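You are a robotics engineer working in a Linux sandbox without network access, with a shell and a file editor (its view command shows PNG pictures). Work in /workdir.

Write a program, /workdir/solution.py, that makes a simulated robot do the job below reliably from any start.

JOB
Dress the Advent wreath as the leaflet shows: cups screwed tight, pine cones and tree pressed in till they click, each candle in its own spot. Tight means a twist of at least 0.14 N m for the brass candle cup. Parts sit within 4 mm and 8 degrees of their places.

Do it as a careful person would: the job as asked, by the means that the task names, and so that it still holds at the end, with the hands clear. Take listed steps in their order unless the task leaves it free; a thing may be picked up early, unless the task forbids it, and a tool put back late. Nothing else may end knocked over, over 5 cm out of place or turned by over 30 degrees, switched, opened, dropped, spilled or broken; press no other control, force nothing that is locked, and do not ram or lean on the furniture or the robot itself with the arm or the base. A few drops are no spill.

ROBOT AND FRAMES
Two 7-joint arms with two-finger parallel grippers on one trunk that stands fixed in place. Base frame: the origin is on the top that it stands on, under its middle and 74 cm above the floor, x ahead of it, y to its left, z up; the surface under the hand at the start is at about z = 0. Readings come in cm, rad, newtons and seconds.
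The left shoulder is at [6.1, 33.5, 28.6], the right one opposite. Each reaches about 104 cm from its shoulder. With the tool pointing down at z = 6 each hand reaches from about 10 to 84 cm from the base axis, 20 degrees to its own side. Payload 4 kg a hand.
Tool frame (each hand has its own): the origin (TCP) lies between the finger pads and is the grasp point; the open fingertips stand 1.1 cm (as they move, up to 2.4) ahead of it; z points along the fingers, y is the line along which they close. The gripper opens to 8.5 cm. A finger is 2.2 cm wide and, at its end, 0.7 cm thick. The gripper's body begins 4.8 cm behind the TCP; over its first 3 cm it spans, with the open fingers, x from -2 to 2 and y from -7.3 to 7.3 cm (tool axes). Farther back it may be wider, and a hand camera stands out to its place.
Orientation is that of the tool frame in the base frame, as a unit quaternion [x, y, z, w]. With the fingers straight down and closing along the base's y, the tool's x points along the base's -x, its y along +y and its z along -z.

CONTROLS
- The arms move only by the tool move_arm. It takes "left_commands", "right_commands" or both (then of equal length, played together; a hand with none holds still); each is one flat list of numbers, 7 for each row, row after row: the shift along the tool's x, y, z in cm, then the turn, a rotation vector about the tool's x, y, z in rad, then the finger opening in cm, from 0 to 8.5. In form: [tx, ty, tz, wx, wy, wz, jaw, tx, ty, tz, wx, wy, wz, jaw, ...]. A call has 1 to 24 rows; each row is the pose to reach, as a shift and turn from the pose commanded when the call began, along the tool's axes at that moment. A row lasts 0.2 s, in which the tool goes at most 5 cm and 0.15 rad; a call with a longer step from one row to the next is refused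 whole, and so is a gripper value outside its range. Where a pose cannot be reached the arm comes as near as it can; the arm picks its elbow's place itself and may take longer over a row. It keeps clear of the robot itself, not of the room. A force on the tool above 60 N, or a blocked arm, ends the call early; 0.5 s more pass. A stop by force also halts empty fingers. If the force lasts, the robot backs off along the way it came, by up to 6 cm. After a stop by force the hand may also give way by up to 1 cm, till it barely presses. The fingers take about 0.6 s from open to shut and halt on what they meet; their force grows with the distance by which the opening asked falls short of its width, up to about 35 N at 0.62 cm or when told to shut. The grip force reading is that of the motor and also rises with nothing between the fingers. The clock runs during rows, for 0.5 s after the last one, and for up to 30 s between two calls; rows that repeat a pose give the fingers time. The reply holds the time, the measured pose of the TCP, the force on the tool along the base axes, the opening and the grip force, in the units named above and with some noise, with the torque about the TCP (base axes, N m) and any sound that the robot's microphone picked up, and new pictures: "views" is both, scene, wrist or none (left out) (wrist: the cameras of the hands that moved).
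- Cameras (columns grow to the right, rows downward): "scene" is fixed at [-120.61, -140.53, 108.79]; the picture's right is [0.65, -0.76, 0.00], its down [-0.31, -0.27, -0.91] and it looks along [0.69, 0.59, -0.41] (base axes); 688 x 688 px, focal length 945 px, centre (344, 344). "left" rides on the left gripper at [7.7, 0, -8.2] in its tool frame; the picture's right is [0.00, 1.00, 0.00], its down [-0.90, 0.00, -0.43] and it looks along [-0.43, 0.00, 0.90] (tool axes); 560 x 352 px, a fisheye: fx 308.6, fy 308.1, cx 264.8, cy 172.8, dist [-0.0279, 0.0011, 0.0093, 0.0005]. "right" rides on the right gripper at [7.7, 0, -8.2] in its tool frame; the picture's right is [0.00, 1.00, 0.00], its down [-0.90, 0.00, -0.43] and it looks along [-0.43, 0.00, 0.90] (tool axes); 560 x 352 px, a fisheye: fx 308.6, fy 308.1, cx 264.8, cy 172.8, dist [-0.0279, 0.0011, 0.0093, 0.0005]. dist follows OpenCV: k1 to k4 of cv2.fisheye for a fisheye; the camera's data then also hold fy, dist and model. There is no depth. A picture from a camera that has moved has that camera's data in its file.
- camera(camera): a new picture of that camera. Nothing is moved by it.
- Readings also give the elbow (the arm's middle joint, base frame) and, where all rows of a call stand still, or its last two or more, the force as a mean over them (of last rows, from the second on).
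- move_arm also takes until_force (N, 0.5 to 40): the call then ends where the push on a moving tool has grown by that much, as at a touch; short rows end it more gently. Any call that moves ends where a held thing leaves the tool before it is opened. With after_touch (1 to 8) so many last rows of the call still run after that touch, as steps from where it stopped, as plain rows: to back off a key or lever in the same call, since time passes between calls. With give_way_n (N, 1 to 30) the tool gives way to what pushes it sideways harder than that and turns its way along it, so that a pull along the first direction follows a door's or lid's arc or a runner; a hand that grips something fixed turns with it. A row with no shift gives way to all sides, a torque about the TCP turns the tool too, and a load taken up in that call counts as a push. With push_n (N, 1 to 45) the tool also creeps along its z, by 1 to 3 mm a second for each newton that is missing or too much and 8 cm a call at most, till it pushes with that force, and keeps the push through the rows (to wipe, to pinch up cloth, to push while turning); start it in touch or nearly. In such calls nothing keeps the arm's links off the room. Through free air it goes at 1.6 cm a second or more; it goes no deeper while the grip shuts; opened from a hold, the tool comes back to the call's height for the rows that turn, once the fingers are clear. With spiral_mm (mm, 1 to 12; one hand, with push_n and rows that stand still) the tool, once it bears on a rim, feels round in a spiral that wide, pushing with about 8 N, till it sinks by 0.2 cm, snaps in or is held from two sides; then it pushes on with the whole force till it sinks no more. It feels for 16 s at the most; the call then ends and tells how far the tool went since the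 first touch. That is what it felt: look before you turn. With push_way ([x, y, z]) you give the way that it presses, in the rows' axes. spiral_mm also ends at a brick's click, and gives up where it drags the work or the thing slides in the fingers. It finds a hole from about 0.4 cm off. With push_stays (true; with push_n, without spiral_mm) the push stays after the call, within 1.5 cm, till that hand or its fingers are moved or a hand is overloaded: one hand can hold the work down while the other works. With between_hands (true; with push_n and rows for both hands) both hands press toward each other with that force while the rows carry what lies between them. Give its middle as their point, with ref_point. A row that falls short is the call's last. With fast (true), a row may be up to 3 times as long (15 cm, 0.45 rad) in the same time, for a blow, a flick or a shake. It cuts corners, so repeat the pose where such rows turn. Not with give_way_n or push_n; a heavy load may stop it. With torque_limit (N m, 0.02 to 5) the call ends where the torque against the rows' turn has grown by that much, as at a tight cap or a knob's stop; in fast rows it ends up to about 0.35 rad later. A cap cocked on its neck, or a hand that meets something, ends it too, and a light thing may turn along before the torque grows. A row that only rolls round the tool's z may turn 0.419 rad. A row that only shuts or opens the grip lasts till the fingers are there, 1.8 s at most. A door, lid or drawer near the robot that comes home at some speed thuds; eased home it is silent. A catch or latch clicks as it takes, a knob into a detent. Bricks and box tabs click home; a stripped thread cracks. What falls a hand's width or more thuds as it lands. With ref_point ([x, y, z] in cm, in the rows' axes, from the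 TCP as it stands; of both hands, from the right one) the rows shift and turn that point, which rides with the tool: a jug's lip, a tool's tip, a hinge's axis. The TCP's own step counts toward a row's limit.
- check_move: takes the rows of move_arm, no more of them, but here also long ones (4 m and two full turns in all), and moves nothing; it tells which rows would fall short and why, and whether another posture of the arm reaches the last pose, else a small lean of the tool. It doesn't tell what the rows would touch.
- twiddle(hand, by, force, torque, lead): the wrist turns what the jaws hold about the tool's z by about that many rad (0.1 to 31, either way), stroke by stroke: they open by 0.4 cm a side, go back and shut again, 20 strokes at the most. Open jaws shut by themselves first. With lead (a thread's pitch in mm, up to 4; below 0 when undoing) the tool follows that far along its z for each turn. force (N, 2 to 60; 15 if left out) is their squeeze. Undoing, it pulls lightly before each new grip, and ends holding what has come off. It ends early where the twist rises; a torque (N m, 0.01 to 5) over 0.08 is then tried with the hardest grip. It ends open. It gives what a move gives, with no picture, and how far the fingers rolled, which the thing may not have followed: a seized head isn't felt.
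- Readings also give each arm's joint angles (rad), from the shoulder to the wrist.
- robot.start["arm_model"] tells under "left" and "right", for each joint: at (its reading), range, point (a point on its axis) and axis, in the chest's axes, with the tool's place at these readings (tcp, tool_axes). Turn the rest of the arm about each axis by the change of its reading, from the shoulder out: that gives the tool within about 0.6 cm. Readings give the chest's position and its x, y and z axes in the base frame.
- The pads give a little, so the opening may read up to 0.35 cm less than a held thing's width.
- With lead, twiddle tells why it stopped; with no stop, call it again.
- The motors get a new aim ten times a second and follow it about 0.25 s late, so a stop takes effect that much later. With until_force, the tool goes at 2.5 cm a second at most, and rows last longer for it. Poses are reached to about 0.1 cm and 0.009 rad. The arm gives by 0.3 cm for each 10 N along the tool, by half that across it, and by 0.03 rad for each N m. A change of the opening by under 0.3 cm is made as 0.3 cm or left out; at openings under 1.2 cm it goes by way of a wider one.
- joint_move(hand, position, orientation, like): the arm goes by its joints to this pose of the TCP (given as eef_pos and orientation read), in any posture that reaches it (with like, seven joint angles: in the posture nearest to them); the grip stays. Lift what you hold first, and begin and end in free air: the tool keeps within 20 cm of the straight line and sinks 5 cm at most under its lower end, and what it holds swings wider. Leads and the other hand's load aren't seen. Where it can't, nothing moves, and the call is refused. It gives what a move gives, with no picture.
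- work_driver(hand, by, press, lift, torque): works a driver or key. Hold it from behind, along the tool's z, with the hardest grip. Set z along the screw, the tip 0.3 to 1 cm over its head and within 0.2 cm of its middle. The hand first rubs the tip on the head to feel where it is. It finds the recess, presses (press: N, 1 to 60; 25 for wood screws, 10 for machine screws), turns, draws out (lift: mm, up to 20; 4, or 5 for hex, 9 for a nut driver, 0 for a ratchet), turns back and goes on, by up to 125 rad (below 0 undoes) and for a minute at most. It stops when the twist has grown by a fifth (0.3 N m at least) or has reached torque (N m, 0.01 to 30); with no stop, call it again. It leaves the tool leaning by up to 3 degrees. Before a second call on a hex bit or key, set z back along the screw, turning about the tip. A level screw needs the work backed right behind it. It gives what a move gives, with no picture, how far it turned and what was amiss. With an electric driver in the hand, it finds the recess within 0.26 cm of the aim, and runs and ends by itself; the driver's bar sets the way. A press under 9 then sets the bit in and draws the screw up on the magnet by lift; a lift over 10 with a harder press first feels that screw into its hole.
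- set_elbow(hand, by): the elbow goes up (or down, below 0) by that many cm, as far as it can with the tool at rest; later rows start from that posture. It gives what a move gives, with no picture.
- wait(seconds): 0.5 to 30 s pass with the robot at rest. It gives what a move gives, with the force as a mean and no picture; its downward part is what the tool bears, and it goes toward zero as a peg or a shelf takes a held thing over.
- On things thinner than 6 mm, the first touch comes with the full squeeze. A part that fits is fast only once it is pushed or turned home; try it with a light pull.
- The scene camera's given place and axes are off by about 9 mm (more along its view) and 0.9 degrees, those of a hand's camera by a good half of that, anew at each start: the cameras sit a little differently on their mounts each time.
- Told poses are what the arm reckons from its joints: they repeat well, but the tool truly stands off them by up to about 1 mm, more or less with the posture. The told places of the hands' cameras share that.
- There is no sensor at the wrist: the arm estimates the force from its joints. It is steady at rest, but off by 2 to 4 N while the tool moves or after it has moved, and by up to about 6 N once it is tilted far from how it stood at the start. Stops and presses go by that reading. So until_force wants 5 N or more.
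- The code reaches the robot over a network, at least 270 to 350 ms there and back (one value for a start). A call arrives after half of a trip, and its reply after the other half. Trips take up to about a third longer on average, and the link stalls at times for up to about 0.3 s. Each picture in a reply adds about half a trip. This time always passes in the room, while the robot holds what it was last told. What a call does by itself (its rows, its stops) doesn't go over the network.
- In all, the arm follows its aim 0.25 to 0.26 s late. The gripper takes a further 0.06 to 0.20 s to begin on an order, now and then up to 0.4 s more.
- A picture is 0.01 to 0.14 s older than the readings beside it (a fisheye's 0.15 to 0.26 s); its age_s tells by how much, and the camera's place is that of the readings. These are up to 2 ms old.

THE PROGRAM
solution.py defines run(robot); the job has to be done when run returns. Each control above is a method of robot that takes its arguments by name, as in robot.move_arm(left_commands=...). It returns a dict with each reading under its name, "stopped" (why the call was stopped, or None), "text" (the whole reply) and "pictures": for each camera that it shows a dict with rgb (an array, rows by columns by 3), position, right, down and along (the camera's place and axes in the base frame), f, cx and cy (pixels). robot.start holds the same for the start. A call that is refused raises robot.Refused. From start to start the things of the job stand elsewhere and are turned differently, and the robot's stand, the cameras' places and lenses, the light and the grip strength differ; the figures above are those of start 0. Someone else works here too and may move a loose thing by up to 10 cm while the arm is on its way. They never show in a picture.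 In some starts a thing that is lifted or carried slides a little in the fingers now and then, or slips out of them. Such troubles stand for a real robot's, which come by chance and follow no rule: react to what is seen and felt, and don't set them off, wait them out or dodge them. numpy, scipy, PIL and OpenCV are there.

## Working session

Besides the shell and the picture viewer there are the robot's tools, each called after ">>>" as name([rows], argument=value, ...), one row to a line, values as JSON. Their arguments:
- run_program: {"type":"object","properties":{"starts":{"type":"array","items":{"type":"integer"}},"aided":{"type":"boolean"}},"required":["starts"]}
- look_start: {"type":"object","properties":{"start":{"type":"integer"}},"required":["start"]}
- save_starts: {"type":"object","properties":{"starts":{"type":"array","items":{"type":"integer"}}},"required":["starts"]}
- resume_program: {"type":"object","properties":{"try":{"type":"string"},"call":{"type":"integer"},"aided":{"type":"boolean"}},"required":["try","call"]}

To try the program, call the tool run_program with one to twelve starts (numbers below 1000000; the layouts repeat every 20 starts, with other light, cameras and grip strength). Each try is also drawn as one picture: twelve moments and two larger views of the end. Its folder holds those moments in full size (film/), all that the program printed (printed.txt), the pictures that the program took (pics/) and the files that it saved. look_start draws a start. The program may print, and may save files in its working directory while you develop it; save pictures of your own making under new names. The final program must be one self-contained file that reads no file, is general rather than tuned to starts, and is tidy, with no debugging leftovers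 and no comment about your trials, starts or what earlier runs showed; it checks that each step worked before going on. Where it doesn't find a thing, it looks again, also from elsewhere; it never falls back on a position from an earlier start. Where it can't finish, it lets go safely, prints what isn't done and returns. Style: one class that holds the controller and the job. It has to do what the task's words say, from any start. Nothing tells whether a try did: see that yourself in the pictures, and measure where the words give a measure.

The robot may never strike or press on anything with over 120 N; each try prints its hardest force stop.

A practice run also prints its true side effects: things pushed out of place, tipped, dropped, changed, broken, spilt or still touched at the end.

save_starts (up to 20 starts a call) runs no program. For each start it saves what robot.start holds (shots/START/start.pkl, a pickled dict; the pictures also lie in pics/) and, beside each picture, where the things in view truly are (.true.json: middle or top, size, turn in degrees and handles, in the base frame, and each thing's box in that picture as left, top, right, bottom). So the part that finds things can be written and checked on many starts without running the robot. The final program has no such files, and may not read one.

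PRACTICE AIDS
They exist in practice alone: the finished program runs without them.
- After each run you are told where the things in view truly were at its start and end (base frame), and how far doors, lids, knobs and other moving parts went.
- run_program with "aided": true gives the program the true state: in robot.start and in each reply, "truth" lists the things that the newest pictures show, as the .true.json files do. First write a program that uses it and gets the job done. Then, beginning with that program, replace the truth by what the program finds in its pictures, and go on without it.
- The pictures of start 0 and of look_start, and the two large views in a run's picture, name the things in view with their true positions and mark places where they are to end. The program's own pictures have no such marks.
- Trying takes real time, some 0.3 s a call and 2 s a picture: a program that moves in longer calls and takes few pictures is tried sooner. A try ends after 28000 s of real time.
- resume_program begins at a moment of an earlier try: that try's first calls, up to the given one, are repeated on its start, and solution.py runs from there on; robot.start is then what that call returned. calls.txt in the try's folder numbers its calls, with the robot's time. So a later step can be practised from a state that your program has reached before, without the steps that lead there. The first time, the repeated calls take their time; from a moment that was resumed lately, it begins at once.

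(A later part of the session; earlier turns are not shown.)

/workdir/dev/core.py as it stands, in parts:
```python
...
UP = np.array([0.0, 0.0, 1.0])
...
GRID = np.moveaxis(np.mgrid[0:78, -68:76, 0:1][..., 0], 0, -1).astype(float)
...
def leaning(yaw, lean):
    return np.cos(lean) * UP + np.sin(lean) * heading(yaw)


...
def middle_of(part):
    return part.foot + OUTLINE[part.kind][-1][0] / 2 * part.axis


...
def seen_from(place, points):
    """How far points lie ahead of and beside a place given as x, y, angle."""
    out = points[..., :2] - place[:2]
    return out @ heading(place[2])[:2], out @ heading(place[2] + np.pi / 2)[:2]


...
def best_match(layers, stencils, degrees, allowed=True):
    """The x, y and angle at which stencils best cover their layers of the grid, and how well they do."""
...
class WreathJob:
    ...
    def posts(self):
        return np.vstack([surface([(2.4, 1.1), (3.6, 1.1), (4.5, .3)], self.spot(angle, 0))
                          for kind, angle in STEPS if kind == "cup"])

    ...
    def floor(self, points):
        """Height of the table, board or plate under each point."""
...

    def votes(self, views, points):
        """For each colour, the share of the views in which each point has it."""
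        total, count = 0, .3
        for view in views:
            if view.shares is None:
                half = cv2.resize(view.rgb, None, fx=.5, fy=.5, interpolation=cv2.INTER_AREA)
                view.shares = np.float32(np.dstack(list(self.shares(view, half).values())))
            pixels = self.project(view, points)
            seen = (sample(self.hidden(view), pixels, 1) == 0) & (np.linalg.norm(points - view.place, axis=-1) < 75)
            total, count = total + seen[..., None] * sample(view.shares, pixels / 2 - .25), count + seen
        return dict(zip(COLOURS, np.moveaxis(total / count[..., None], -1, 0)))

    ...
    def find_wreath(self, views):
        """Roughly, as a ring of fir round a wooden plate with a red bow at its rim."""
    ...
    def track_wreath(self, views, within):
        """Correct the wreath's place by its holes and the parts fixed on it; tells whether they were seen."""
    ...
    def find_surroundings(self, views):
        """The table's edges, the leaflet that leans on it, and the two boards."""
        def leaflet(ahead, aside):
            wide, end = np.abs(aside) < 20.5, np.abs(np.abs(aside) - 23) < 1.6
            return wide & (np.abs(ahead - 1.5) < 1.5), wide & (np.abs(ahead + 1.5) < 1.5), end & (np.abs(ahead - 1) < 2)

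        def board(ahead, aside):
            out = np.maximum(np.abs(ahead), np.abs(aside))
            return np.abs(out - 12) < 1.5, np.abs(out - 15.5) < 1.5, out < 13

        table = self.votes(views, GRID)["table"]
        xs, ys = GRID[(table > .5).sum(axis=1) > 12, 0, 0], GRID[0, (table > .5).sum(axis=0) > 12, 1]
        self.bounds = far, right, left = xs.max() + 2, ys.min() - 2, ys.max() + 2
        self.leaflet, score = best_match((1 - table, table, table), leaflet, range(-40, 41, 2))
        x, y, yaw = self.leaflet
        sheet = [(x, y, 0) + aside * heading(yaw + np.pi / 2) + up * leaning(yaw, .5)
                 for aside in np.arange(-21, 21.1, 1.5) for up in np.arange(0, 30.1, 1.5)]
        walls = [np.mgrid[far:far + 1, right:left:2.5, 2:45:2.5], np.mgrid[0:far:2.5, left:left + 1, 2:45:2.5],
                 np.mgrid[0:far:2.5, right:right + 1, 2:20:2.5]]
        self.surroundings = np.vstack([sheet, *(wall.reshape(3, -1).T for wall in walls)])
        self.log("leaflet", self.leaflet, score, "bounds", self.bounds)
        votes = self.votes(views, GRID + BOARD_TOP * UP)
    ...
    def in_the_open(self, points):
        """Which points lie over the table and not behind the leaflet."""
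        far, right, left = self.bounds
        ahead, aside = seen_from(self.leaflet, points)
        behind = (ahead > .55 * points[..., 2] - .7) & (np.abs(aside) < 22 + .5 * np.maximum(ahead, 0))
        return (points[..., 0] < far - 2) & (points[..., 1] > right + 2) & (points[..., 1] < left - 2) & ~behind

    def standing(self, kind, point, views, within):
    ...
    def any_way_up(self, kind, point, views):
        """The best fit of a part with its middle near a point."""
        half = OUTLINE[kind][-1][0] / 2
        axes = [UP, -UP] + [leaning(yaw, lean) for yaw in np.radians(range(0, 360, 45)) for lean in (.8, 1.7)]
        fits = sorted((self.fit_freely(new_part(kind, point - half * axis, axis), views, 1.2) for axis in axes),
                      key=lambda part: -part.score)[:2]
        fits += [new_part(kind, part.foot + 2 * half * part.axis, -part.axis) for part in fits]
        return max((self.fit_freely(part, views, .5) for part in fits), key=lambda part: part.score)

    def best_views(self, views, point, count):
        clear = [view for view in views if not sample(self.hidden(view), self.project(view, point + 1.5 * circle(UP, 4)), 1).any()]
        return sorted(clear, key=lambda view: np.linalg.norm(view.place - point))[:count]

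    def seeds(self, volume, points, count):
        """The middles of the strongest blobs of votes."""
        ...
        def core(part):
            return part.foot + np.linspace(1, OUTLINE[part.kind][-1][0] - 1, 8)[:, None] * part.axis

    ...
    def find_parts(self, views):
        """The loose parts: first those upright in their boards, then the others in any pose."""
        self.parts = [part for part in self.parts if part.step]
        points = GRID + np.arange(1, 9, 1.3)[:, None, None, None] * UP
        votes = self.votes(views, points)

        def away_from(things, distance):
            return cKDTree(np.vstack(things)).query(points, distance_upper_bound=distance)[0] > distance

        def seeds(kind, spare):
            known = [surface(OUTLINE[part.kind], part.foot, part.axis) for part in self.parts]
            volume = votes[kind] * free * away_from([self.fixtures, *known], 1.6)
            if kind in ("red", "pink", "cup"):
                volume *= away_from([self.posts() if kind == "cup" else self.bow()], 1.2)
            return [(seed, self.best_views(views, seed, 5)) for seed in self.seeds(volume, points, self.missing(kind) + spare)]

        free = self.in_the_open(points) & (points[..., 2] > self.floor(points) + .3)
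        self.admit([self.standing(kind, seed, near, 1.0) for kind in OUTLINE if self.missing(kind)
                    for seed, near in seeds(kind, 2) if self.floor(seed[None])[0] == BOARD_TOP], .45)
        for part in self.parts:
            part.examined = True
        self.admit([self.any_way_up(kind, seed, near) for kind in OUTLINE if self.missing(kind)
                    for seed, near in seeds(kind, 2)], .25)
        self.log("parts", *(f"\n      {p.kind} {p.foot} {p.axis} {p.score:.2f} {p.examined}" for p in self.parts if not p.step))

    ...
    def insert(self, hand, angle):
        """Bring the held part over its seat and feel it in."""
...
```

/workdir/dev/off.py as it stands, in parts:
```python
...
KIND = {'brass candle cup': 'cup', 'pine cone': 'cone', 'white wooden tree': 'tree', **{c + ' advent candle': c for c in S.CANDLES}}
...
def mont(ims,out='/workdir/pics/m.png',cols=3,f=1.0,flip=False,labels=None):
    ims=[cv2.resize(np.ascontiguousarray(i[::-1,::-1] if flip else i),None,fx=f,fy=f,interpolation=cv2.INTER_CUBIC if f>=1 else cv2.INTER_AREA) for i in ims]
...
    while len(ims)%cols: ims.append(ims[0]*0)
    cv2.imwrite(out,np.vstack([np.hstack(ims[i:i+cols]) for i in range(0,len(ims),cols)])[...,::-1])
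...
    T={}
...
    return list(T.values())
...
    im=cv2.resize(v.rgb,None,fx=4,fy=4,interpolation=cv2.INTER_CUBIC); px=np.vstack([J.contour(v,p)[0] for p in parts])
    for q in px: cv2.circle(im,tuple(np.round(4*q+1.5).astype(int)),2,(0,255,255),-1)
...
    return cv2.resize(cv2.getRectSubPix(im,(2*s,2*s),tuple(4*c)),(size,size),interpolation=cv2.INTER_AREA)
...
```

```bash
    # ---------------------------------------------------------------- the steps

    def screw_tight(self, hand):
        """Turn the cup down its thread till the twist tells that it is tight."""
        part = self.held[hand]
        if abs(self.pose(hand)[4]) > .03 or part.grasp.grip != GRIPS["cup"][0]:
            self.release(hand)
            part.axis = UP
            grasp = self.plan_grasp(part, self.upright_at(part.foot), [hand])
            if not grasp or abs(grasp.tilt) > .03:
                raise RuntimeError("there is no room to turn the cup")
            self.close_on(part, grasp)
        self.held[hand] = None
        rolled, tight = 0, False
        for _ in range(4):
            stopped = self.call("twiddle", hand, hand=hand, by=25, lead=1.0, torque=TIGHT)
            rolled += self.now["fingers rolled"]
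            tight = "rose to the torque" in (stopped or "")
            self.log("twiddle", rolled, stopped, self.measured(hand)[0], self.heard)
            if tight:
                break
        if tight and rolled < 12:
            tight = False
            self.call("twiddle", hand, hand=hand, by=-abs(rolled) - 3, lead=-1.0, torque=2 * TIGHT)
            self.stay(hand, jaw=self.gap(hand) + .7)
        self.jaw[hand] = self.gap(hand)
        self.shift(hand, 6 * UP, step=2.0)
        if not tight:
            raise RuntimeError("the cup did not run down its thread")

    def click_in(self, hand):
        """Push the part home in the grip, and if it does not click, with shut fingers on its top."""
        part = self.held[hand]
        if "snap" not in self.heard:
            self.press(hand, 17, 6)
        self.release(hand)
        if "snap" in self.heard:
            return
        top = np.r_[part.foot[:2], SEAT[part.kind][1] + OUTLINE[part.kind][-1][0]]
        seating = self.best_seating(hand, (fingertip(0) * UP, -UP), 0, self.upright_at(top), self.obstacles(but=part))
        if seating:
            pose = self.holding_pose((fingertip(0) * UP, -UP), *seating[1])
            self.travel(hand, above(pose, 3))
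            self.stay(hand, jaw=0)
            self.move(hand, above(pose, -.5), step=.2, until_force=6)
            for force in (20, 30, 44):
                if "snap" in self.heard or self.press(hand, force, 6):
                    break
            self.shift(hand, 4 * UP, step=2.0)
        if "snap" not in self.heard:
            raise RuntimeError(f"the {part.kind} did not click")

    def push_down(self, hand):
        """Push the candle to the bottom of its cup."""
        part = self.held[hand]
        for force in (8, 15):
            self.press(hand, force, 6)
            if self.follow_held(hand)[2] < SEAT[part.kind][1] + .4:
                self.release(hand)
                return
        self.shift(hand, 3 * UP, step=1.0)
        raise RuntimeError(f"the {part.kind} candle did not go down in its cup")

    def install(self, kind, angle):
        hand = self.fetch(kind, angle)
        part = self.held[hand]
        self.insert(hand, angle)
        (self.screw_tight if kind == "cup" else self.push_down if kind in CANDLES else self.click_in)(hand)
        part.step, part.sunk = (kind, angle), SEAT[kind][0] - SEAT[kind][1]
        self.set_wreath(self.wreath)
        view = self.look(hand)
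        self.track_wreath([view], .4)
        if kind in CANDLES and not self.stands_home(part, [view]):
            part.step = None
            raise RuntimeError(f"the {kind} candle is not to be seen in its cup")

    def stands_home(self, part, views):
        seen = new_part(part.kind, part.foot, UP, part.sunk)
        score, twist = self.fit([seen], views, TWISTS[:5] * np.c_[[.1, .1, .3, .05, .05]], part.foot, .4)
        self.log("home", part.kind, score, twist)
        return score > .2 and abs(twist[2]) < .7 and seen.axis[2] > .99

    def to_do(self):
        return [step for step in STEPS if all(part.step != step for part in self.parts)]

    def let_go(self):
        """Put what a hand holds back where it was taken from, and lift the hands clear."""
        for hand in HANDS:
            if self.held[hand]:
                try:
                    self.set_down(hand, self.held[hand].origin)
                except (RuntimeError, self.robot.Refused):
                    if self.held[hand]:
                        self.move(hand, above(self.pose(hand), -self.pose(hand)[2]), step=.4, until_force=6)
                        self.release(hand)
            self.rise_to(hand, 22)

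    def run(self):
        for hand in HANDS:
            self.rise_to(hand, 33)
            self.swing(hand, self.home(hand))
        for count in range(9):
            try:
                self.survey(count)
                for step in self.to_do():
                    self.log("STEP", step)
                    self.install(*step)
                break
            except (RuntimeError, self.robot.Refused) as trouble:
                print("Looking again:", trouble)
                self.log("TROUBLE", trouble)
                self.let_go()
        for hand in HANDS:
            try:
                self.park(hand)
            except (RuntimeError, self.robot.Refused):
                self.rise_to(hand, 30)
        if self.to_do():
            print("Not done:", ", ".join(kind for kind, _ in self.to_do()))
        else:
            print("The wreath is dressed.")


def run(robot):
    WreathJob(robot).run()
E
cat > dev/off.py <<'E'
import sys,pickle,types,importlib,glob,time
sys.path.insert(0,'/workdir/dev')
import numpy as np,cv2
import core as S
from core import *
from types import SimpleNamespace as NS
np.set_printoptions(precision=2,suppress=True,linewidth=200)
KIND = {'brass candle cup': 'cup', 'pine cone': 'cone', 'white wooden tree': 'tree', **{c + ' advent candle': c for c in S.CANDLES}}
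def load(run,verbose=False):
    run=glob.glob(f'/workdir/runs/{run}*')[0] if not run.startswith('/') else run
    L=pickle.load(open(run+'/log.pkl','rb'))
    st=int(run.split('start')[-1].split('_')[0])
    J=S.WreathJob(NS(start=pickle.load(open(f'/workdir/shots/{st%20}/start.pkl','rb')),Refused=Exception))
    if verbose: J.log=lambda *w: print('   ',*[(round(x,2) if isinstance(x,float) else x) for x in w])
    J.mount=L['mount']; V=[]
    for i,d in enumerate(L['views']):
        v=NS(**d); v.rgb=cv2.imdecode(d['rgb'],1); v.index=i
        if 'shares' not in d: v.rgb=cv2.GaussianBlur(v.rgb,(0,0),.7)
        v.shares=None; V.append(v)
    J.table={h:table_tint([v for v in V[:16] if v.hand==h][:6 if V[1].hand=='left' else 2]) for h in HANDS}
    return J,V
def state(J,v):
    J.wreath=v.wreath; J.parts=[NS(**p) for p in v.parts]
def mont(ims,out='/workdir/pics/m.png',cols=3,f=1.0,flip=False,labels=None):
    ims=[cv2.resize(np.ascontiguousarray(i[::-1,::-1] if flip else i),None,fx=f,fy=f,interpolation=cv2.INTER_CUBIC if f>=1 else cv2.INTER_AREA) for i in ims]
    for i,l in zip(ims,labels or []): cv2.putText(i,str(l),(3,14),0,.45,(255,255,0),1)
    while len(ims)%cols: ims.append(ims[0]*0)
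    cv2.imwrite(out,np.vstack([np.hstack(ims[i:i+cols]) for i in range(0,len(ims),cols)])[...,::-1])
RUNS=sorted(glob.glob('/workdir/runs/008_*')+glob.glob('/workdir/runs/009_*')+glob.glob('/workdir/runs/010_*'))
G=sorted(glob.glob('/workdir/runs/011_*'))
def things(views):
    T={}
    for v in views:
        for t in v.truth or []:
            k=[q for q in T if q[0]==t['name'] and np.linalg.norm(np.subtract(q[1],t['centre']))<1]
            T[k[0] if k else (t['name'],tuple(t['centre']))]=t
    return list(T.values())
def true_wreath(v):
    t=[t for t in v.truth if t['name']=='fir wreath']
    if not t: return None
    t=t[0]; bow=np.radians(t['yaw']-90)
    return np.r_[np.array(t['centre'][:2])-.5*S.heading(bow)[:2],bow]
def crop(J,v,parts,size=280,zoom=2.6):
    im=cv2.resize(v.rgb,None,fx=4,fy=4,interpolation=cv2.INTER_CUBIC); px=np.vstack([J.contour(v,p)[0] for p in parts])
    for q in px: cv2.circle(im,tuple(np.round(4*q+1.5).astype(int)),2,(0,255,255),-1)
    c=np.clip((px.min(0)+px.max(0))/2,0,(559,351)); s=min(int(np.ptp(px,axis=0).max()*zoom),900)
    return cv2.resize(cv2.getRectSubPix(im,(2*s,2*s),tuple(4*c)),(size,size),interpolation=cv2.INTER_AREA)
def lean(p): return np.degrees(np.arccos(np.clip(p.axis[2],-1,1)))
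E
cat > /tmp/s1.py <<'E'
import sys; sys.path.insert(0,'/workdir/dev')
from off import *
for r in G:
    J,V=load(r); H=[v for v in V if v.tag.startswith('high')]; M=dict(J.mount); out=[]
    J.log=lambda *w: out.append(' '.join(str(round(x,2) if isinstance(x,float) else x) for x in w))
    J.mount={h:np.zeros(6) for h in HANDS}; t0=time.time()
    J.find_wreath(H[:12]); tw=[true_wreath(v) for v in H if true_wreath(v) is not None][0]; e=J.wreath-tw; e[2]=wrap(e[2]); J.mount=M
    ok=J.track_wreath(H[:12],.8); e2=J.wreath-tw; e2[2]=wrap(e2[2])
    J.find_surroundings(H[:12]); T=things(H[:12])
    lf=[t for t in T if 'leaflet' in t['name']][0]; y=np.radians(lf['yaw']+90)
    eb=[min((np.r_[b[:2]-t['centre'][:2],wrap(4*(b[2]-np.radians(t['yaw'])))/4] for b in J.boards),key=np.linalg.norm) for t in T if 'board' in t['name']]
    print(r[-3:],'wreath',e,out[0][-4:],ok,e2,'leaflet',J.leaflet-np.r_[lf['centre'][:2]-9.65*heading(y)[:2],y],out[2].split(']')[1][:5],'boards',*eb,out[3][-4:],out[4][-4:],round(time.time()-t0,1))
E
python3 /tmp/s1.py
```

```text
100 wreath [ 0.28  0.29 -0.03] 1227 True [-0.05 -0.05  0.  ] leaflet [-0.12 -0.51 -0.  ]  0.82 boards [-0.16  0.07  0.  ] [ 0.01 -0.28 -0.  ] 7286 0655 1.3
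102 wreath [ 0.38  0.07 -0.01] 4367 True [-0.1   0.03 -0.  ] leaflet [-36.69 -57.5    0.06]  0.81 boards [-0.25  0.3  -0.01] [-0.01 -0.16 -0.  ] 0049 6527 1.2
104 wreath [-0.3  -0.12 -0.02] 3264 True [-0.07  0.03  0.01] leaflet [-34.76 -59.82   0.24]  0.81 boards [-0.09  0.09  0.01] [-0.14 -0.22  0.  ] 2826 2884 1.2
106 wreath [-0.14 -0.06 -0.01] 7585 True [ 0.01 -0.07 -0.  ] leaflet [-0.35  0.23 -0.01]  0.83 boards [-0.17  0.23 -0.  ] [ 0.1  -0.31 -0.02] 3756 6918 1.1
108 wreath [ 0.22  0.41 -0.02] 8078 True [-0.1   0.   -0.01] leaflet [-0.36 -0.58  0.01]  0.84 boards [-0.03 -0.21  0.01] [-0.17  0.19 -0.01] 4235 1933 1.1
111 wreath [1.01 0.16 0.01] 0165 True [0.05 0.06 0.01] leaflet [-34.47 -54.04  -0.01]  0.84 boards [-0.01 -0.18 -0.01] [-0.17  0.3   0.01] 8326 6243 1.1
112 wreath [ 0.47 -0.37  0.01] 7648 True [ 0.09 -0.02  0.  ] leaflet [-31.78   7.4   -0.02]  0.81 boards [-0.04 -0.29 -0.  ] [ 0.08  0.16 -0.01] 9777 2556 1.2
114 wreath [0.2  0.18 0.  ] 9813 True [-0.21  0.07  0.  ] leaflet [-0.51 -0.29  0.  ]  0.80 boards [ 0.08 -0.23 -0.01] [-0.31  0.2  -0.  ] 1084 4218 1.2
115 wreath [ 0.37  0.38 -0.01] 5214 True [ 0.06 -0.01  0.  ] leaflet [0.01 0.07 0.  ]  0.83 boards [0.05 0.12 0.01] [-0.07 -0.24  0.01] 7823 6699 1.1
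117 wreath [ 0.5   0.66 -0.01] 0064 True [ 0.08 -0.03  0.  ] leaflet [-32.77 -58.38   0.16]  0.81 boards [-0.05  0.24 -0.  ] [ 0.13  0.01 -0.  ] 2635 4641 1.2
118 wreath [ 0.88  0.24 -0.01] 1357 True [-0.13  0.06  0.  ] leaflet [ 0.14 -0.1  -0.  ]  0.84 boards [-0.07 -0.11 -0.  ] [-0.29  0.2  -0.01] 7766 4504 1.2
119 wreath [ 0.41 -0.77 -0.01] 6036 True [-0.06  0.07 -0.01] leaflet [-37.65 -57.01   0.01]  0.82 boards [-0.1   0.34 -0.01] [ 0.01 -0.2   0.01] 0446 8238 1.2
```

```bash
cd /workdir && python3 - <<'E'
s=open('dev/core.py').read()
s=s.replace('''        table = self.votes(views, GRID)["table"]
''','''        votes = self.votes(views, GRID)
        table, paper = votes["table"], votes["tree"] + votes["cream"]
''').replace('best_match((1 - table, table, table), leaflet','best_match((paper, 1 - paper, table), leaflet')
open('dev/core.py','w').write(s)
E
python3 /tmp/s1.py | cut -c1-4,60-130
cat > /tmp/s2.py <<'E'
import sys; sys.path.insert(0,'/workdir/dev')
from off import *
from multiprocessing import Pool
def job(a):
    r,k=a
    J,V=load(r); H=[v for v in V if v.tag.startswith('high')][12*k:12*k+12]; t0=time.time()
    J.find_wreath(H); J.track_wreath(H,.8); J.find_surroundings(H); J.find_parts(H); dt=time.time()-t0
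    T=[t for t in things(H) if t['name'] in KIND]; out=[]; used=set(); sc=[]; ims=[]
    for p in J.parts:
        c=[t for t in T if KIND[t['name']]==p.kind]; t=min(c,key=lambda t:np.linalg.norm(t['centre']-middle_of(p))) if c else dict(centre=np.zeros(3),tilt=0); e=middle_of(p)-t['centre']
        if np.linalg.norm(e)<3: used.add(id(t))
        if p.examined: sc.append(p.score)
        if not p.examined or np.linalg.norm(e)>.35 or t['tilt']>5:
            bad=np.linalg.norm(e)>1 or abs(lean(p)-t['tilt'])>20
            out.append(f"   {p.kind} at {middle_of(p)} err {e} lean {lean(p):.0f}/{t['tilt']} sc {p.score:.2f} {'EXAMINED' if p.examined else ''} {'BAD' if bad else ''}")
            if bad: ims+=[(crop(J,v,[p],200),f'{r[-3:]}.{k} {p.kind}') for v in J.best_views(H,middle_of(p),2)]
    for t in T:
        if id(t) not in used: out.append(f"   MISSED {KIND[t['name']]} {t['centre']} {t['tilt']}")
    return f'{r[-3:]}.{k} n={len(J.parts)} t={dt:.0f} min {min(sc):.2f}\n'+'\n'.join(out),ims
cv2.setNumThreads(1)
with Pool(2) as P: R=P.map(job,[(r,k) for k in map(int,sys.argv[1]) for r in G])
for s,_ in R: print(s.strip())
I=sum([i for _,i in R],[])
if I: mont([i for i,_ in I],cols=8,labels=[l for _,l in I])
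E
OMP_NUM_THREADS=1 python3 /tmp/s2.py 01
```

```text
100 ] leaflet [-0.26 -0.54  0.  ]  0.82 boards [-0.16  0.07  0.  ] [ 0.01 -
102 ] leaflet [-0.73 -0.03  0.  ]  0.81 boards [-0.25  0.3  -0.01] [-0.01 -
104 ] leaflet [-0.51  0.1  -0.  ]  0.81 boards [-0.09  0.09  0.01] [-0.14 -
106 ] leaflet [-0.45  0.27 -0.01]  0.85 boards [-0.17  0.23 -0.  ] [ 0.1  -
108 ] leaflet [-0.44 -0.64  0.02]  0.85 boards [-0.03 -0.21  0.01] [-0.17  
111 let [-0.61  0.34 -0.01]  0.83 boards [-0.01 -0.18 -0.01] [-0.17  0.3   
112 ] leaflet [0.02 0.23 0.  ]  0.79 boards [-0.04 -0.29 -0.  ] [ 0.08  0.1
114 eaflet [-0.82 -0.38  0.  ]  0.82 boards [ 0.08 -0.23 -0.01] [-0.31  0.2
115 ] leaflet [-0.49  0.07  0.  ]  0.82 boards [0.05 0.12 0.01] [-0.07 -0.2
117 ] leaflet [-0.77  0.02  0.01]  0.80 boards [-0.05  0.24 -0.  ] [ 0.13  
118 ] leaflet [-0.64 -0.22  0.  ]  0.83 boards [-0.07 -0.11 -0.  ] [-0.29  
119 ] leaflet [-0.71  0.15  0.  ]  0.82 boards [-0.1   0.34 -0.01] [ 0.01 -
100.0 n=12 t=12 min 0.51
   cream at [24.87 29.96  6.34] err [-0.03  0.16  0.14] lean 2/0 sc 0.36  
   MISSED tree [40.7, 35.9, 5.9] 0
102.0 n=12 t=23 min 0.51
   cone at [ 38.07 -29.18   3.2 ] err [-0.13 -0.08 -0.  ] lean 2/0 sc 0.42  
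   cone at [ 37.49 -21.7    3.15] err [-0.11  0.   -0.05] lean 8/0 sc 0.42  
   cone at [ 29.67 -29.75   3.29] err [-0.03  0.15  0.09] lean 3/0 sc 0.41  
   cone at [ 36.97 -14.18   3.09] err [ 0.07  0.02 -0.11] lean 8/0 sc 0.40  
   cream at [23.31 36.46  6.33] err [-0.09  0.16  0.13] lean 1/0 sc 0.32  
   MISSED tree [40.3, 37.5, 5.9] 0
104.0 n=12 t=16 min 0.50
   green at [22.81 38.21  4.31] err [-0.19 -0.19 -1.19] lean 178/0 sc 0.37  BAD
   cream at [23.26 30.79  5.27] err [-0.24 -0.11 -0.93] lean 179/0 sc 0.30  BAD
   MISSED tree [50.6, 43.2, 3.8] 50
106.0 n=12 t=14 min 0.51
   cream at [24.06 31.26  5.29] err [-0.04  0.06 -0.91] lean 179/0 sc 0.35  BAD
   MISSED tree [40.1, 36.8, 5.9] 0
108.0 n=12 t=9 min 0.45
   MISSED tree [40.0, 33.0, 5.9] 0
111.0 n=12 t=15 min 0.49
   red at [48.75 26.61  2.51] err [ 0.05  0.01 -1.29] lean 178/0 sc 0.65  BAD
   MISSED tree [39.3, 32.9, 5.9] 0
112.0 n=12 t=16 min 0.52
   cup at [15.58 -4.15  1.62] err [ 0.08 -0.05 -0.08] lean 2/0 sc 0.74  
   MISSED tree [41.8, 38.0, 5.9] 0
114.0 n=12 t=23 min 0.46
   red at [43.49 31.97  3.69] err [-0.11 -0.13 -0.11] lean 1/0 sc 0.45  
   cone at [ 35.42 -12.64   3.14] err [ 0.02  0.06 -0.06] lean 7/0 sc 0.43  
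   MISSED tree [35.0, 37.4, 5.9] 0
115.0 n=12 t=10 min 0.48
   MISSED tree [41.8, 37.1, 5.9] 0
117.0 n=12 t=10 min 0.49
   MISSED tree [46.3, 25.5, 3.9] 47
118.0 n=12 t=8 min 0.47
   MISSED tree [40.5, 32.5, 5.9] 0
119.0 n=12 t=17 min 0.47
   red at [48.77 33.83  3.7 ] err [-0.03  0.03 -0.1 ] lean 2/0 sc 0.59  
   MISSED tree [40.6, 34.9, 5.9] 0
100.1 n=12 t=24 min 0.49
   cone at [ 49.95 -13.89   1.43] err [ 0.05  0.01 -0.07] lean 100/100 sc 0.50  
   cup at [28.53  4.42  4.02] err [-0.07  0.02 -0.08] lean 158/3 sc 0.41  BAD
   cream at [24.85 29.97  6.36] err [-0.05  0.17  0.16] lean 2/0 sc 0.37  
   MISSED tree [37.4, 24.8, 5.5] 0
102.1 n=12 t=35 min 0.48
   cone at [ 37.49 -21.71   3.22] err [-0.11 -0.01  0.02] lean 8/0 sc 0.43  
   cone at [ 38.11 -29.19   3.36] err [-0.09 -0.09  0.16] lean 8/0 sc 0.42  
   cone at [ 29.69 -29.75   3.31] err [-0.01  0.15  0.11] lean 3/0 sc 0.41  
   cup at [31.56 -4.16  1.7 ] err [-0.14 -0.06 -0.1 ] lean 53/44 sc 0.40  
   green at [27.47 24.48  5.25] err [-0.03  0.08 -0.05] lean 1/0 sc 0.39  
   cone at [44.39 -1.68  1.58] err [0.19 0.12 0.08] lean 101/100 sc 0.37  
   cream at [23.28 36.49  5.2 ] err [-0.12  0.19 -1.  ] lean 179/0 sc 0.32  BAD
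   MISSED tree [43.2, 7.1, 5.2] 81
104.1 n=12 t=25 min 0.47
   cream at [28.86 21.93  5.17] err [-0.04 -0.07 -0.83] lean 180/0 sc 0.45  BAD
   cone at [27.3   7.67  3.84] err [-0.1  -0.03 -0.06] lean 102/99 sc 0.38  
   cup at [24.7  -4.03  1.95] err [-0.3  -0.13  0.05] lean 94/107 sc 0.36  
   MISSED tree [50.6, 43.2, 3.8] 50
106.1 n=12 t=30 min 0.51
   green at [26.42 21.26  5.44] err [ 0.02 -0.14  0.14] lean 0/0 sc 0.47  
   cone at [37.78  3.26  3.82] err [-0.02 -0.14 -0.08] lean 92/100 sc 0.46  
   cup at [27.84  7.67  4.1 ] err [ 0.04 -0.03  0.  ] lean 5/1 sc 0.46  
   cream at [24.06 31.18  6.29] err [-0.04 -0.02  0.09] lean 1/0 sc 0.36  
   MISSED tree [39.7, 31.5, 3.7] 101
108.1 n=12 t=19 min 0.45
   red at [33.73 11.94  3.53] err [-0.07  0.04  0.03] lean 91/90 sc 0.67  
   cone at [ 51.74 -13.4    1.44] err [ 0.04  0.   -0.06] lean 102/100 sc 0.43  
   MISSED tree [43.7, 34.7, 3.8] 101
111.1 n=12 t=29 min 0.49
   red at [48.73 26.61  2.51] err [ 0.03  0.01 -1.29] lean 178/0 sc 0.65  BAD
   green at [30.35 13.51  4.84] err [-0.05  0.11  0.24] lean 77/77 sc 0.63  
   cone at [37.42 -9.48  2.85] err [0.02 0.02 0.05] lean 2/0 sc 0.62  
   cup at [27.4  -6.89  2.13] err [0.   0.01 0.23] lean 29/27 sc 0.52  
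   MISSED tree [48.0, 18.3, 2.0] 101
112.1 n=11 t=21 min 0.56
   cup at [23.14  1.33  1.66] err [ 0.04 -0.07 -0.04] lean 2/0 sc 0.75  
   cone at [36.52  4.95  3.85] err [ 0.02 -0.05 -0.15] lean 59/62 sc 0.49  
   MISSED cream [-32.3, 8.7, -72.9] 90
   MISSED tree [38.7, 18.7, 4.7] 93
114.1 n=12 t=33 min 0.50
   red at [41.61 23.24  1.08] err [ 0.01  0.04 -0.02] lean 91/90 sc 0.68  
   cup at [28.49 -5.1   1.6 ] err [-0.21 -0.   -0.1 ] lean 10/0 sc 0.49  
   cream at [18.53 32.98  6.27] err [-0.07  0.18  0.07] lean 1/0 sc 0.38  
   cone at [31.97 -2.88  1.6 ] err [-0.13  0.02 -0.1 ] lean 123/116 sc 0.31  
   MISSED tree [24.2, 11.0, 4.4] 101
115.1 n=12 t=19 min 0.49
   pink at [32.48 20.21  3.97] err [-0.02  0.01  0.07] lean 42/44 sc 0.75  
   cone at [ 13.6  -22.79   1.51] err [ 0.   -0.09  0.01] lean 102/100 sc 0.53  
   cup at [33.81 -1.33  4.38] err [ 0.11 -0.03  0.08] lean 107/108 sc 0.53  
   MISSED tree [35.6, 5.3, 4.4] 101
117.1 n=12 t=25 min 0.46
   cup at [23.   -5.6   4.62] err [ 0.2  -0.    0.32] lean 106/107 sc 0.58  
   green at [30.48  2.32  7.69] err [ 0.08  0.12 -0.01] lean 2/0 sc 0.52  
   cone at [ 30.91 -20.38   1.53] err [0.01 0.02 0.03] lean 102/100 sc 0.45  
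   MISSED tree [46.3, 25.5, 3.9] 47
118.1 n=12 t=19 min 0.48
   cup at [ 33.1  -12.1    1.89] err [-0.1   0.1   0.19] lean 178/180 sc 0.62  
   green at [33.73  9.61  7.7 ] err [-0.07  0.01  0.  ] lean 1/0 sc 0.48  
   cone at [33.98  4.12  5.38] err [-0.02  0.02  0.18] lean 2/0 sc 0.47  
   MISSED tree [41.4, 21.8, 2.8] 120
119.1 n=11 t=23 min 0.48
   pink at [34.38 24.76  4.6 ] err [-0.02  0.06  0.1 ] lean 2/0 sc 0.64  
   cup at [32.58 -8.43  1.93] err [0.08 0.07 0.13] lean 43/44 sc 0.62  
   red at [48.77 33.83  3.69] err [-0.03  0.03 -0.11] lean 2/0 sc 0.59  
   MISSED cone [73.4, -16.3, 0.5] 98
   MISSED tree [29.5, 14.2, 5.2] 80
```

```bash
cd /workdir && cat > /tmp/s3.py <<'E'
import sys; sys.path.insert(0,'/workdir/dev')
from off import *
for r in G[:4]:
    J,V=load(r); H=[v for v in V if v.tag.startswith('high')][:12]
    J.find_wreath(H); J.track_wreath(H,.8); J.find_surroundings(H)
    points = GRID + np.arange(1, 9, 1.3)[:, None, None, None] * UP
    votes=J.votes(H,points); free = J.in_the_open(points) & (points[..., 2] > J.floor(points) + .3)
    fx=cKDTree(J.fixtures).query(points,distance_upper_bound=1.6)[0]>1.6
    for k in ('tree','cream'):
        vol=votes[k]*free*fx; sm=ndimage.gaussian_filter(vol,.6)
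        print(r[-3:],k,[(s,round(float(ndimage.map_coordinates(sm,[[(s[2]-1)/1.3],[s[0]],[s[1]+68]],order=1)[0]),2)) for s in J.seeds(vol,points,9)])
E
python3 /tmp/s3.py | sed 's/array//g'
```

```text
100 tree [(([  6.06, -33.03,   4.78]), 0.89), (([ 68.87, -27.76,   7.51]), 0.87), (([68.62, -9.28,  7.33]), 0.86), (([ 6.06, 33.04,  4.81]), 0.86), (([31.97, 63.97,  7.35]), 0.86), (([40.62, 35.8 ,  5.24]), 0.85), (([ 68.9 , -41.48,   7.32]), 0.82), (([44.11, 63.88,  7.68]), 0.81), (([68.08,  1.67,  7.05]), 0.82)]
100 cream [(([24.56, 29.88,  6.32]), 0.6), (([53.13, 48.2 ,  7.07]), 0.37)]
102 tree [(([  6.05, -32.96,   4.77]), 0.91), (([ 6.12, 33.09,  4.71]), 0.88), (([ 68.86, -26.11,   7.57]), 0.88), (([ 68.85, -11.61,   7.59]), 0.86), (([25.  , 68.04,  6.85]), 0.85), (([ 68.85, -40.69,   7.18]), 0.84), (([68.36, -0.05,  7.36]), 0.84), (([49.77, 68.5 ,  7.44]), 0.83), (([37.02, 68.35,  6.86]), 0.78)]
102 cream [(([23.43, 36.34,  5.6 ]), 0.44), (([52.74, 50.6 ,  7.23]), 0.38), (([22., 56.,  1.]), 0.31)]
104 tree [(([  6.03, -32.96,   4.75]), 0.89), (([ 6.04, 33.06,  4.83]), 0.88), (([33.02, 63.85,  7.14]), 0.88), (([ 68.82, -28.78,   7.38]), 0.87), (([ 68.62, -12.7 ,   7.31]), 0.88), (([50.4 , 42.26,  5.16]), 0.82), (([ 68.98, -42.1 ,   7.47]), 0.83), (([45.18, 63.92,  7.67]), 0.82), (([53.51, 64.05,  7.84]), 0.78)]
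104 cream [(([23.27, 30.4 ,  6.82]), 0.54), (([52.5 , 45.92,  7.72]), 0.42), (([18.  , 40.88,  1.  ]), 0.33), (([21.18, 34.74,  4.79]), 0.28)]
106 tree [(([  6.13, -32.98,   4.87]), 0.9), (([ 6.  , 32.93,  4.76]), 0.85), (([34.44, 63.88,  7.29]), 0.87), (([68.61, -8.  ,  7.55]), 0.85), (([ 68.81, -26.01,   7.3 ]), 0.85), (([68.9 ,  3.67,  6.72]), 0.8), (([ 68.89, -43.14,   7.14]), 0.83), (([48.27, 64.09,  7.92]), 0.8), (([40.06, 36.75,  5.38]), 0.8)]
106 cream [(([23.76, 31.1 ,  6.48]), 0.59), (([52.51, 50.82,  7.74]), 0.4), (([23.  , 35.  ,  3.53]), 0.34), (([40.74, 37.17,  4.82]), 0.16), (([19.  , 35.79,  1.  ]), 0.3), (([ 1. , 54. ,  8.8]), 0.3), (([18.  , 45.86,  1.  ]), 0.3)]
```

```bash
cd /workdir && python3 - <<'E'
s=open('dev/core.py').read()
s=s.replace('''    def votes(self, views, points):
        """For each colour, the share of the views in which each point has it."""
''','''    def votes(self, views, points, against_table=False):
        """For each colour, the share of the views in which each point has it."""
''').replace('''            total, count = total + seen[..., None]''','''            if against_table:
                seen &= self.in_the_open(view.place + (points - view.place) / (1 - points[..., 2:] / view.place[2]))
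            total, count = total + seen[..., None]''').replace('''        votes = self.votes(views, points)

        def away''','''        votes = self.votes(views, points, against_table=True)

        def away''').replace('''        """Which points lie over the table and not behind the leaflet."""
        far, right, left = self.bounds
        ahead, aside = seen_from(self.leaflet, points)
        behind = (ahead > .55 * points[..., 2] - .7) & (np.abs(aside) < 22 + .5 * np.maximum(ahead, 0))
        return (points[..., 0] < far - 2) & (points[..., 1] > right + 2) & (points[..., 1] < left - 2) & ~behind
''','''        """Which points lie over the table, and not behind the leaflet or the arms' posts."""
        (far, right, left), (x, y, z) = self.bounds, np.moveaxis(points, -1, 0)
        ahead, aside = seen_from(self.leaflet, points)
        behind = (ahead > .55 * z) & (np.abs(aside) < 22 + .5 * np.maximum(ahead, 0))
        for arm in self.arm.values():
            behind |= np.hypot(np.maximum(x - arm.shoulder[0], 0), y - arm.shoulder[1]) < 6.5
        return (x > 2) & (x < far - 2) & (y > right + 2) & (y < left - 2) & ~behind
''').replace('''        axes = [UP, -UP] + [leaning(yaw, lean) for yaw in np.radians(range(0, 360, 45)) for lean in (.8, 1.7)]
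''','''        axes = [UP, -UP] + [leaning(yaw, lean) for yaw in np.radians(range(0, 360, 45)) for lean in (.8, 1.7)]
        axes = [axis for axis in axes if kind == "cup" or axis[2] > -.8]
''').replace('''-part.axis) for part in fits]''','''-part.axis) for part in fits if part.axis[2] < .8]''')
open('dev/core.py','w').write(s)
E
OMP_NUM_THREADS=1 python3 /tmp/s2.py 01 | grep "^1\|BAD\|MISSED\|tree\|EXAM"
```

```text
100.0 n=13 t=6 min 0.51
102.0 n=13 t=16 min 0.46
104.0 n=13 t=15 min 0.50
   tree at [50.34 43.23  3.71] err [-0.26  0.03 -0.09] lean 48/50 sc 0.37  
106.0 n=13 t=9 min 0.51
108.0 n=13 t=4 min 0.45
111.0 n=13 t=9 min 0.49
112.0 n=13 t=10 min 0.52
114.0 n=13 t=20 min 0.46
   tree at [34.96 37.29  5.86] err [-0.04 -0.11 -0.04] lean 1/0 sc 0.46  
115.0 n=13 t=4 min 0.48
117.0 n=13 t=11 min 0.48
   tree at [46.21 25.52  3.91] err [-0.09  0.02  0.01] lean 46/47 sc 0.56
118.0 n=13 t=4 min 0.47
119.0 n=13 t=10 min 0.47
100.1 n=13 t=21 min 0.49
   tree at [37.39 24.75  5.42] err [-0.01 -0.05 -0.08] lean 0/0 sc 0.61  
   cup at [28.53  4.42  4.02] err [-0.07  0.02 -0.08] lean 158/3 sc 0.41  BAD
102.1 n=13 t=35 min 0.48
   tree at [43.05  7.16  5.15] err [-0.15  0.06 -0.05] lean 78/81 sc 0.31
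104.1 n=13 t=26 min 0.47
   tree at [50.33 43.24  3.67] err [-0.27  0.04 -0.13] lean 48/50 sc 0.35
106.1 n=13 t=27 min 0.51
   tree at [39.63 31.37  3.89] err [-0.07 -0.13  0.19] lean 101/101 sc 0.51  
108.1 n=13 t=18 min 0.45
   tree at [43.76 34.6   3.84] err [ 0.06 -0.1   0.04] lean 100/101 sc 0.52  
111.1 n=13 t=26 min 0.49
   tree at [47.88 18.38  2.14] err [-0.12  0.08  0.14] lean 101/101 sc 0.57  
112.1 n=12 t=18 min 0.56
   tree at [38.66 18.69  4.65] err [-0.04 -0.01 -0.05] lean 92/93 sc 0.54  
   MISSED cream [-32.3, 8.7, -72.9] 90
114.1 n=13 t=30 min 0.50
   tree at [24.04 11.22  4.52] err [-0.16  0.22  0.12] lean 99/101 sc 0.38  
115.1 n=13 t=21 min 0.49
   tree at [35.61  5.39  4.39] err [ 0.01  0.09 -0.01] lean 100/101 sc 0.42
117.1 n=13 t=26 min 0.46
   tree at [46.17 25.52  3.96] err [-0.13  0.02  0.06] lean 46/47 sc 0.56  
118.1 n=13 t=18 min 0.48
   tree at [41.32 21.85  3.  ] err [-0.08  0.05  0.2 ] lean 120/120 sc 0.50  
119.1 n=12 t=24 min 0.48
   tree at [29.51 14.3   5.23] err [0.01 0.1  0.03] lean 79/80 sc 0.50  
   MISSED cone [73.4, -16.3, 0.5] 98
```

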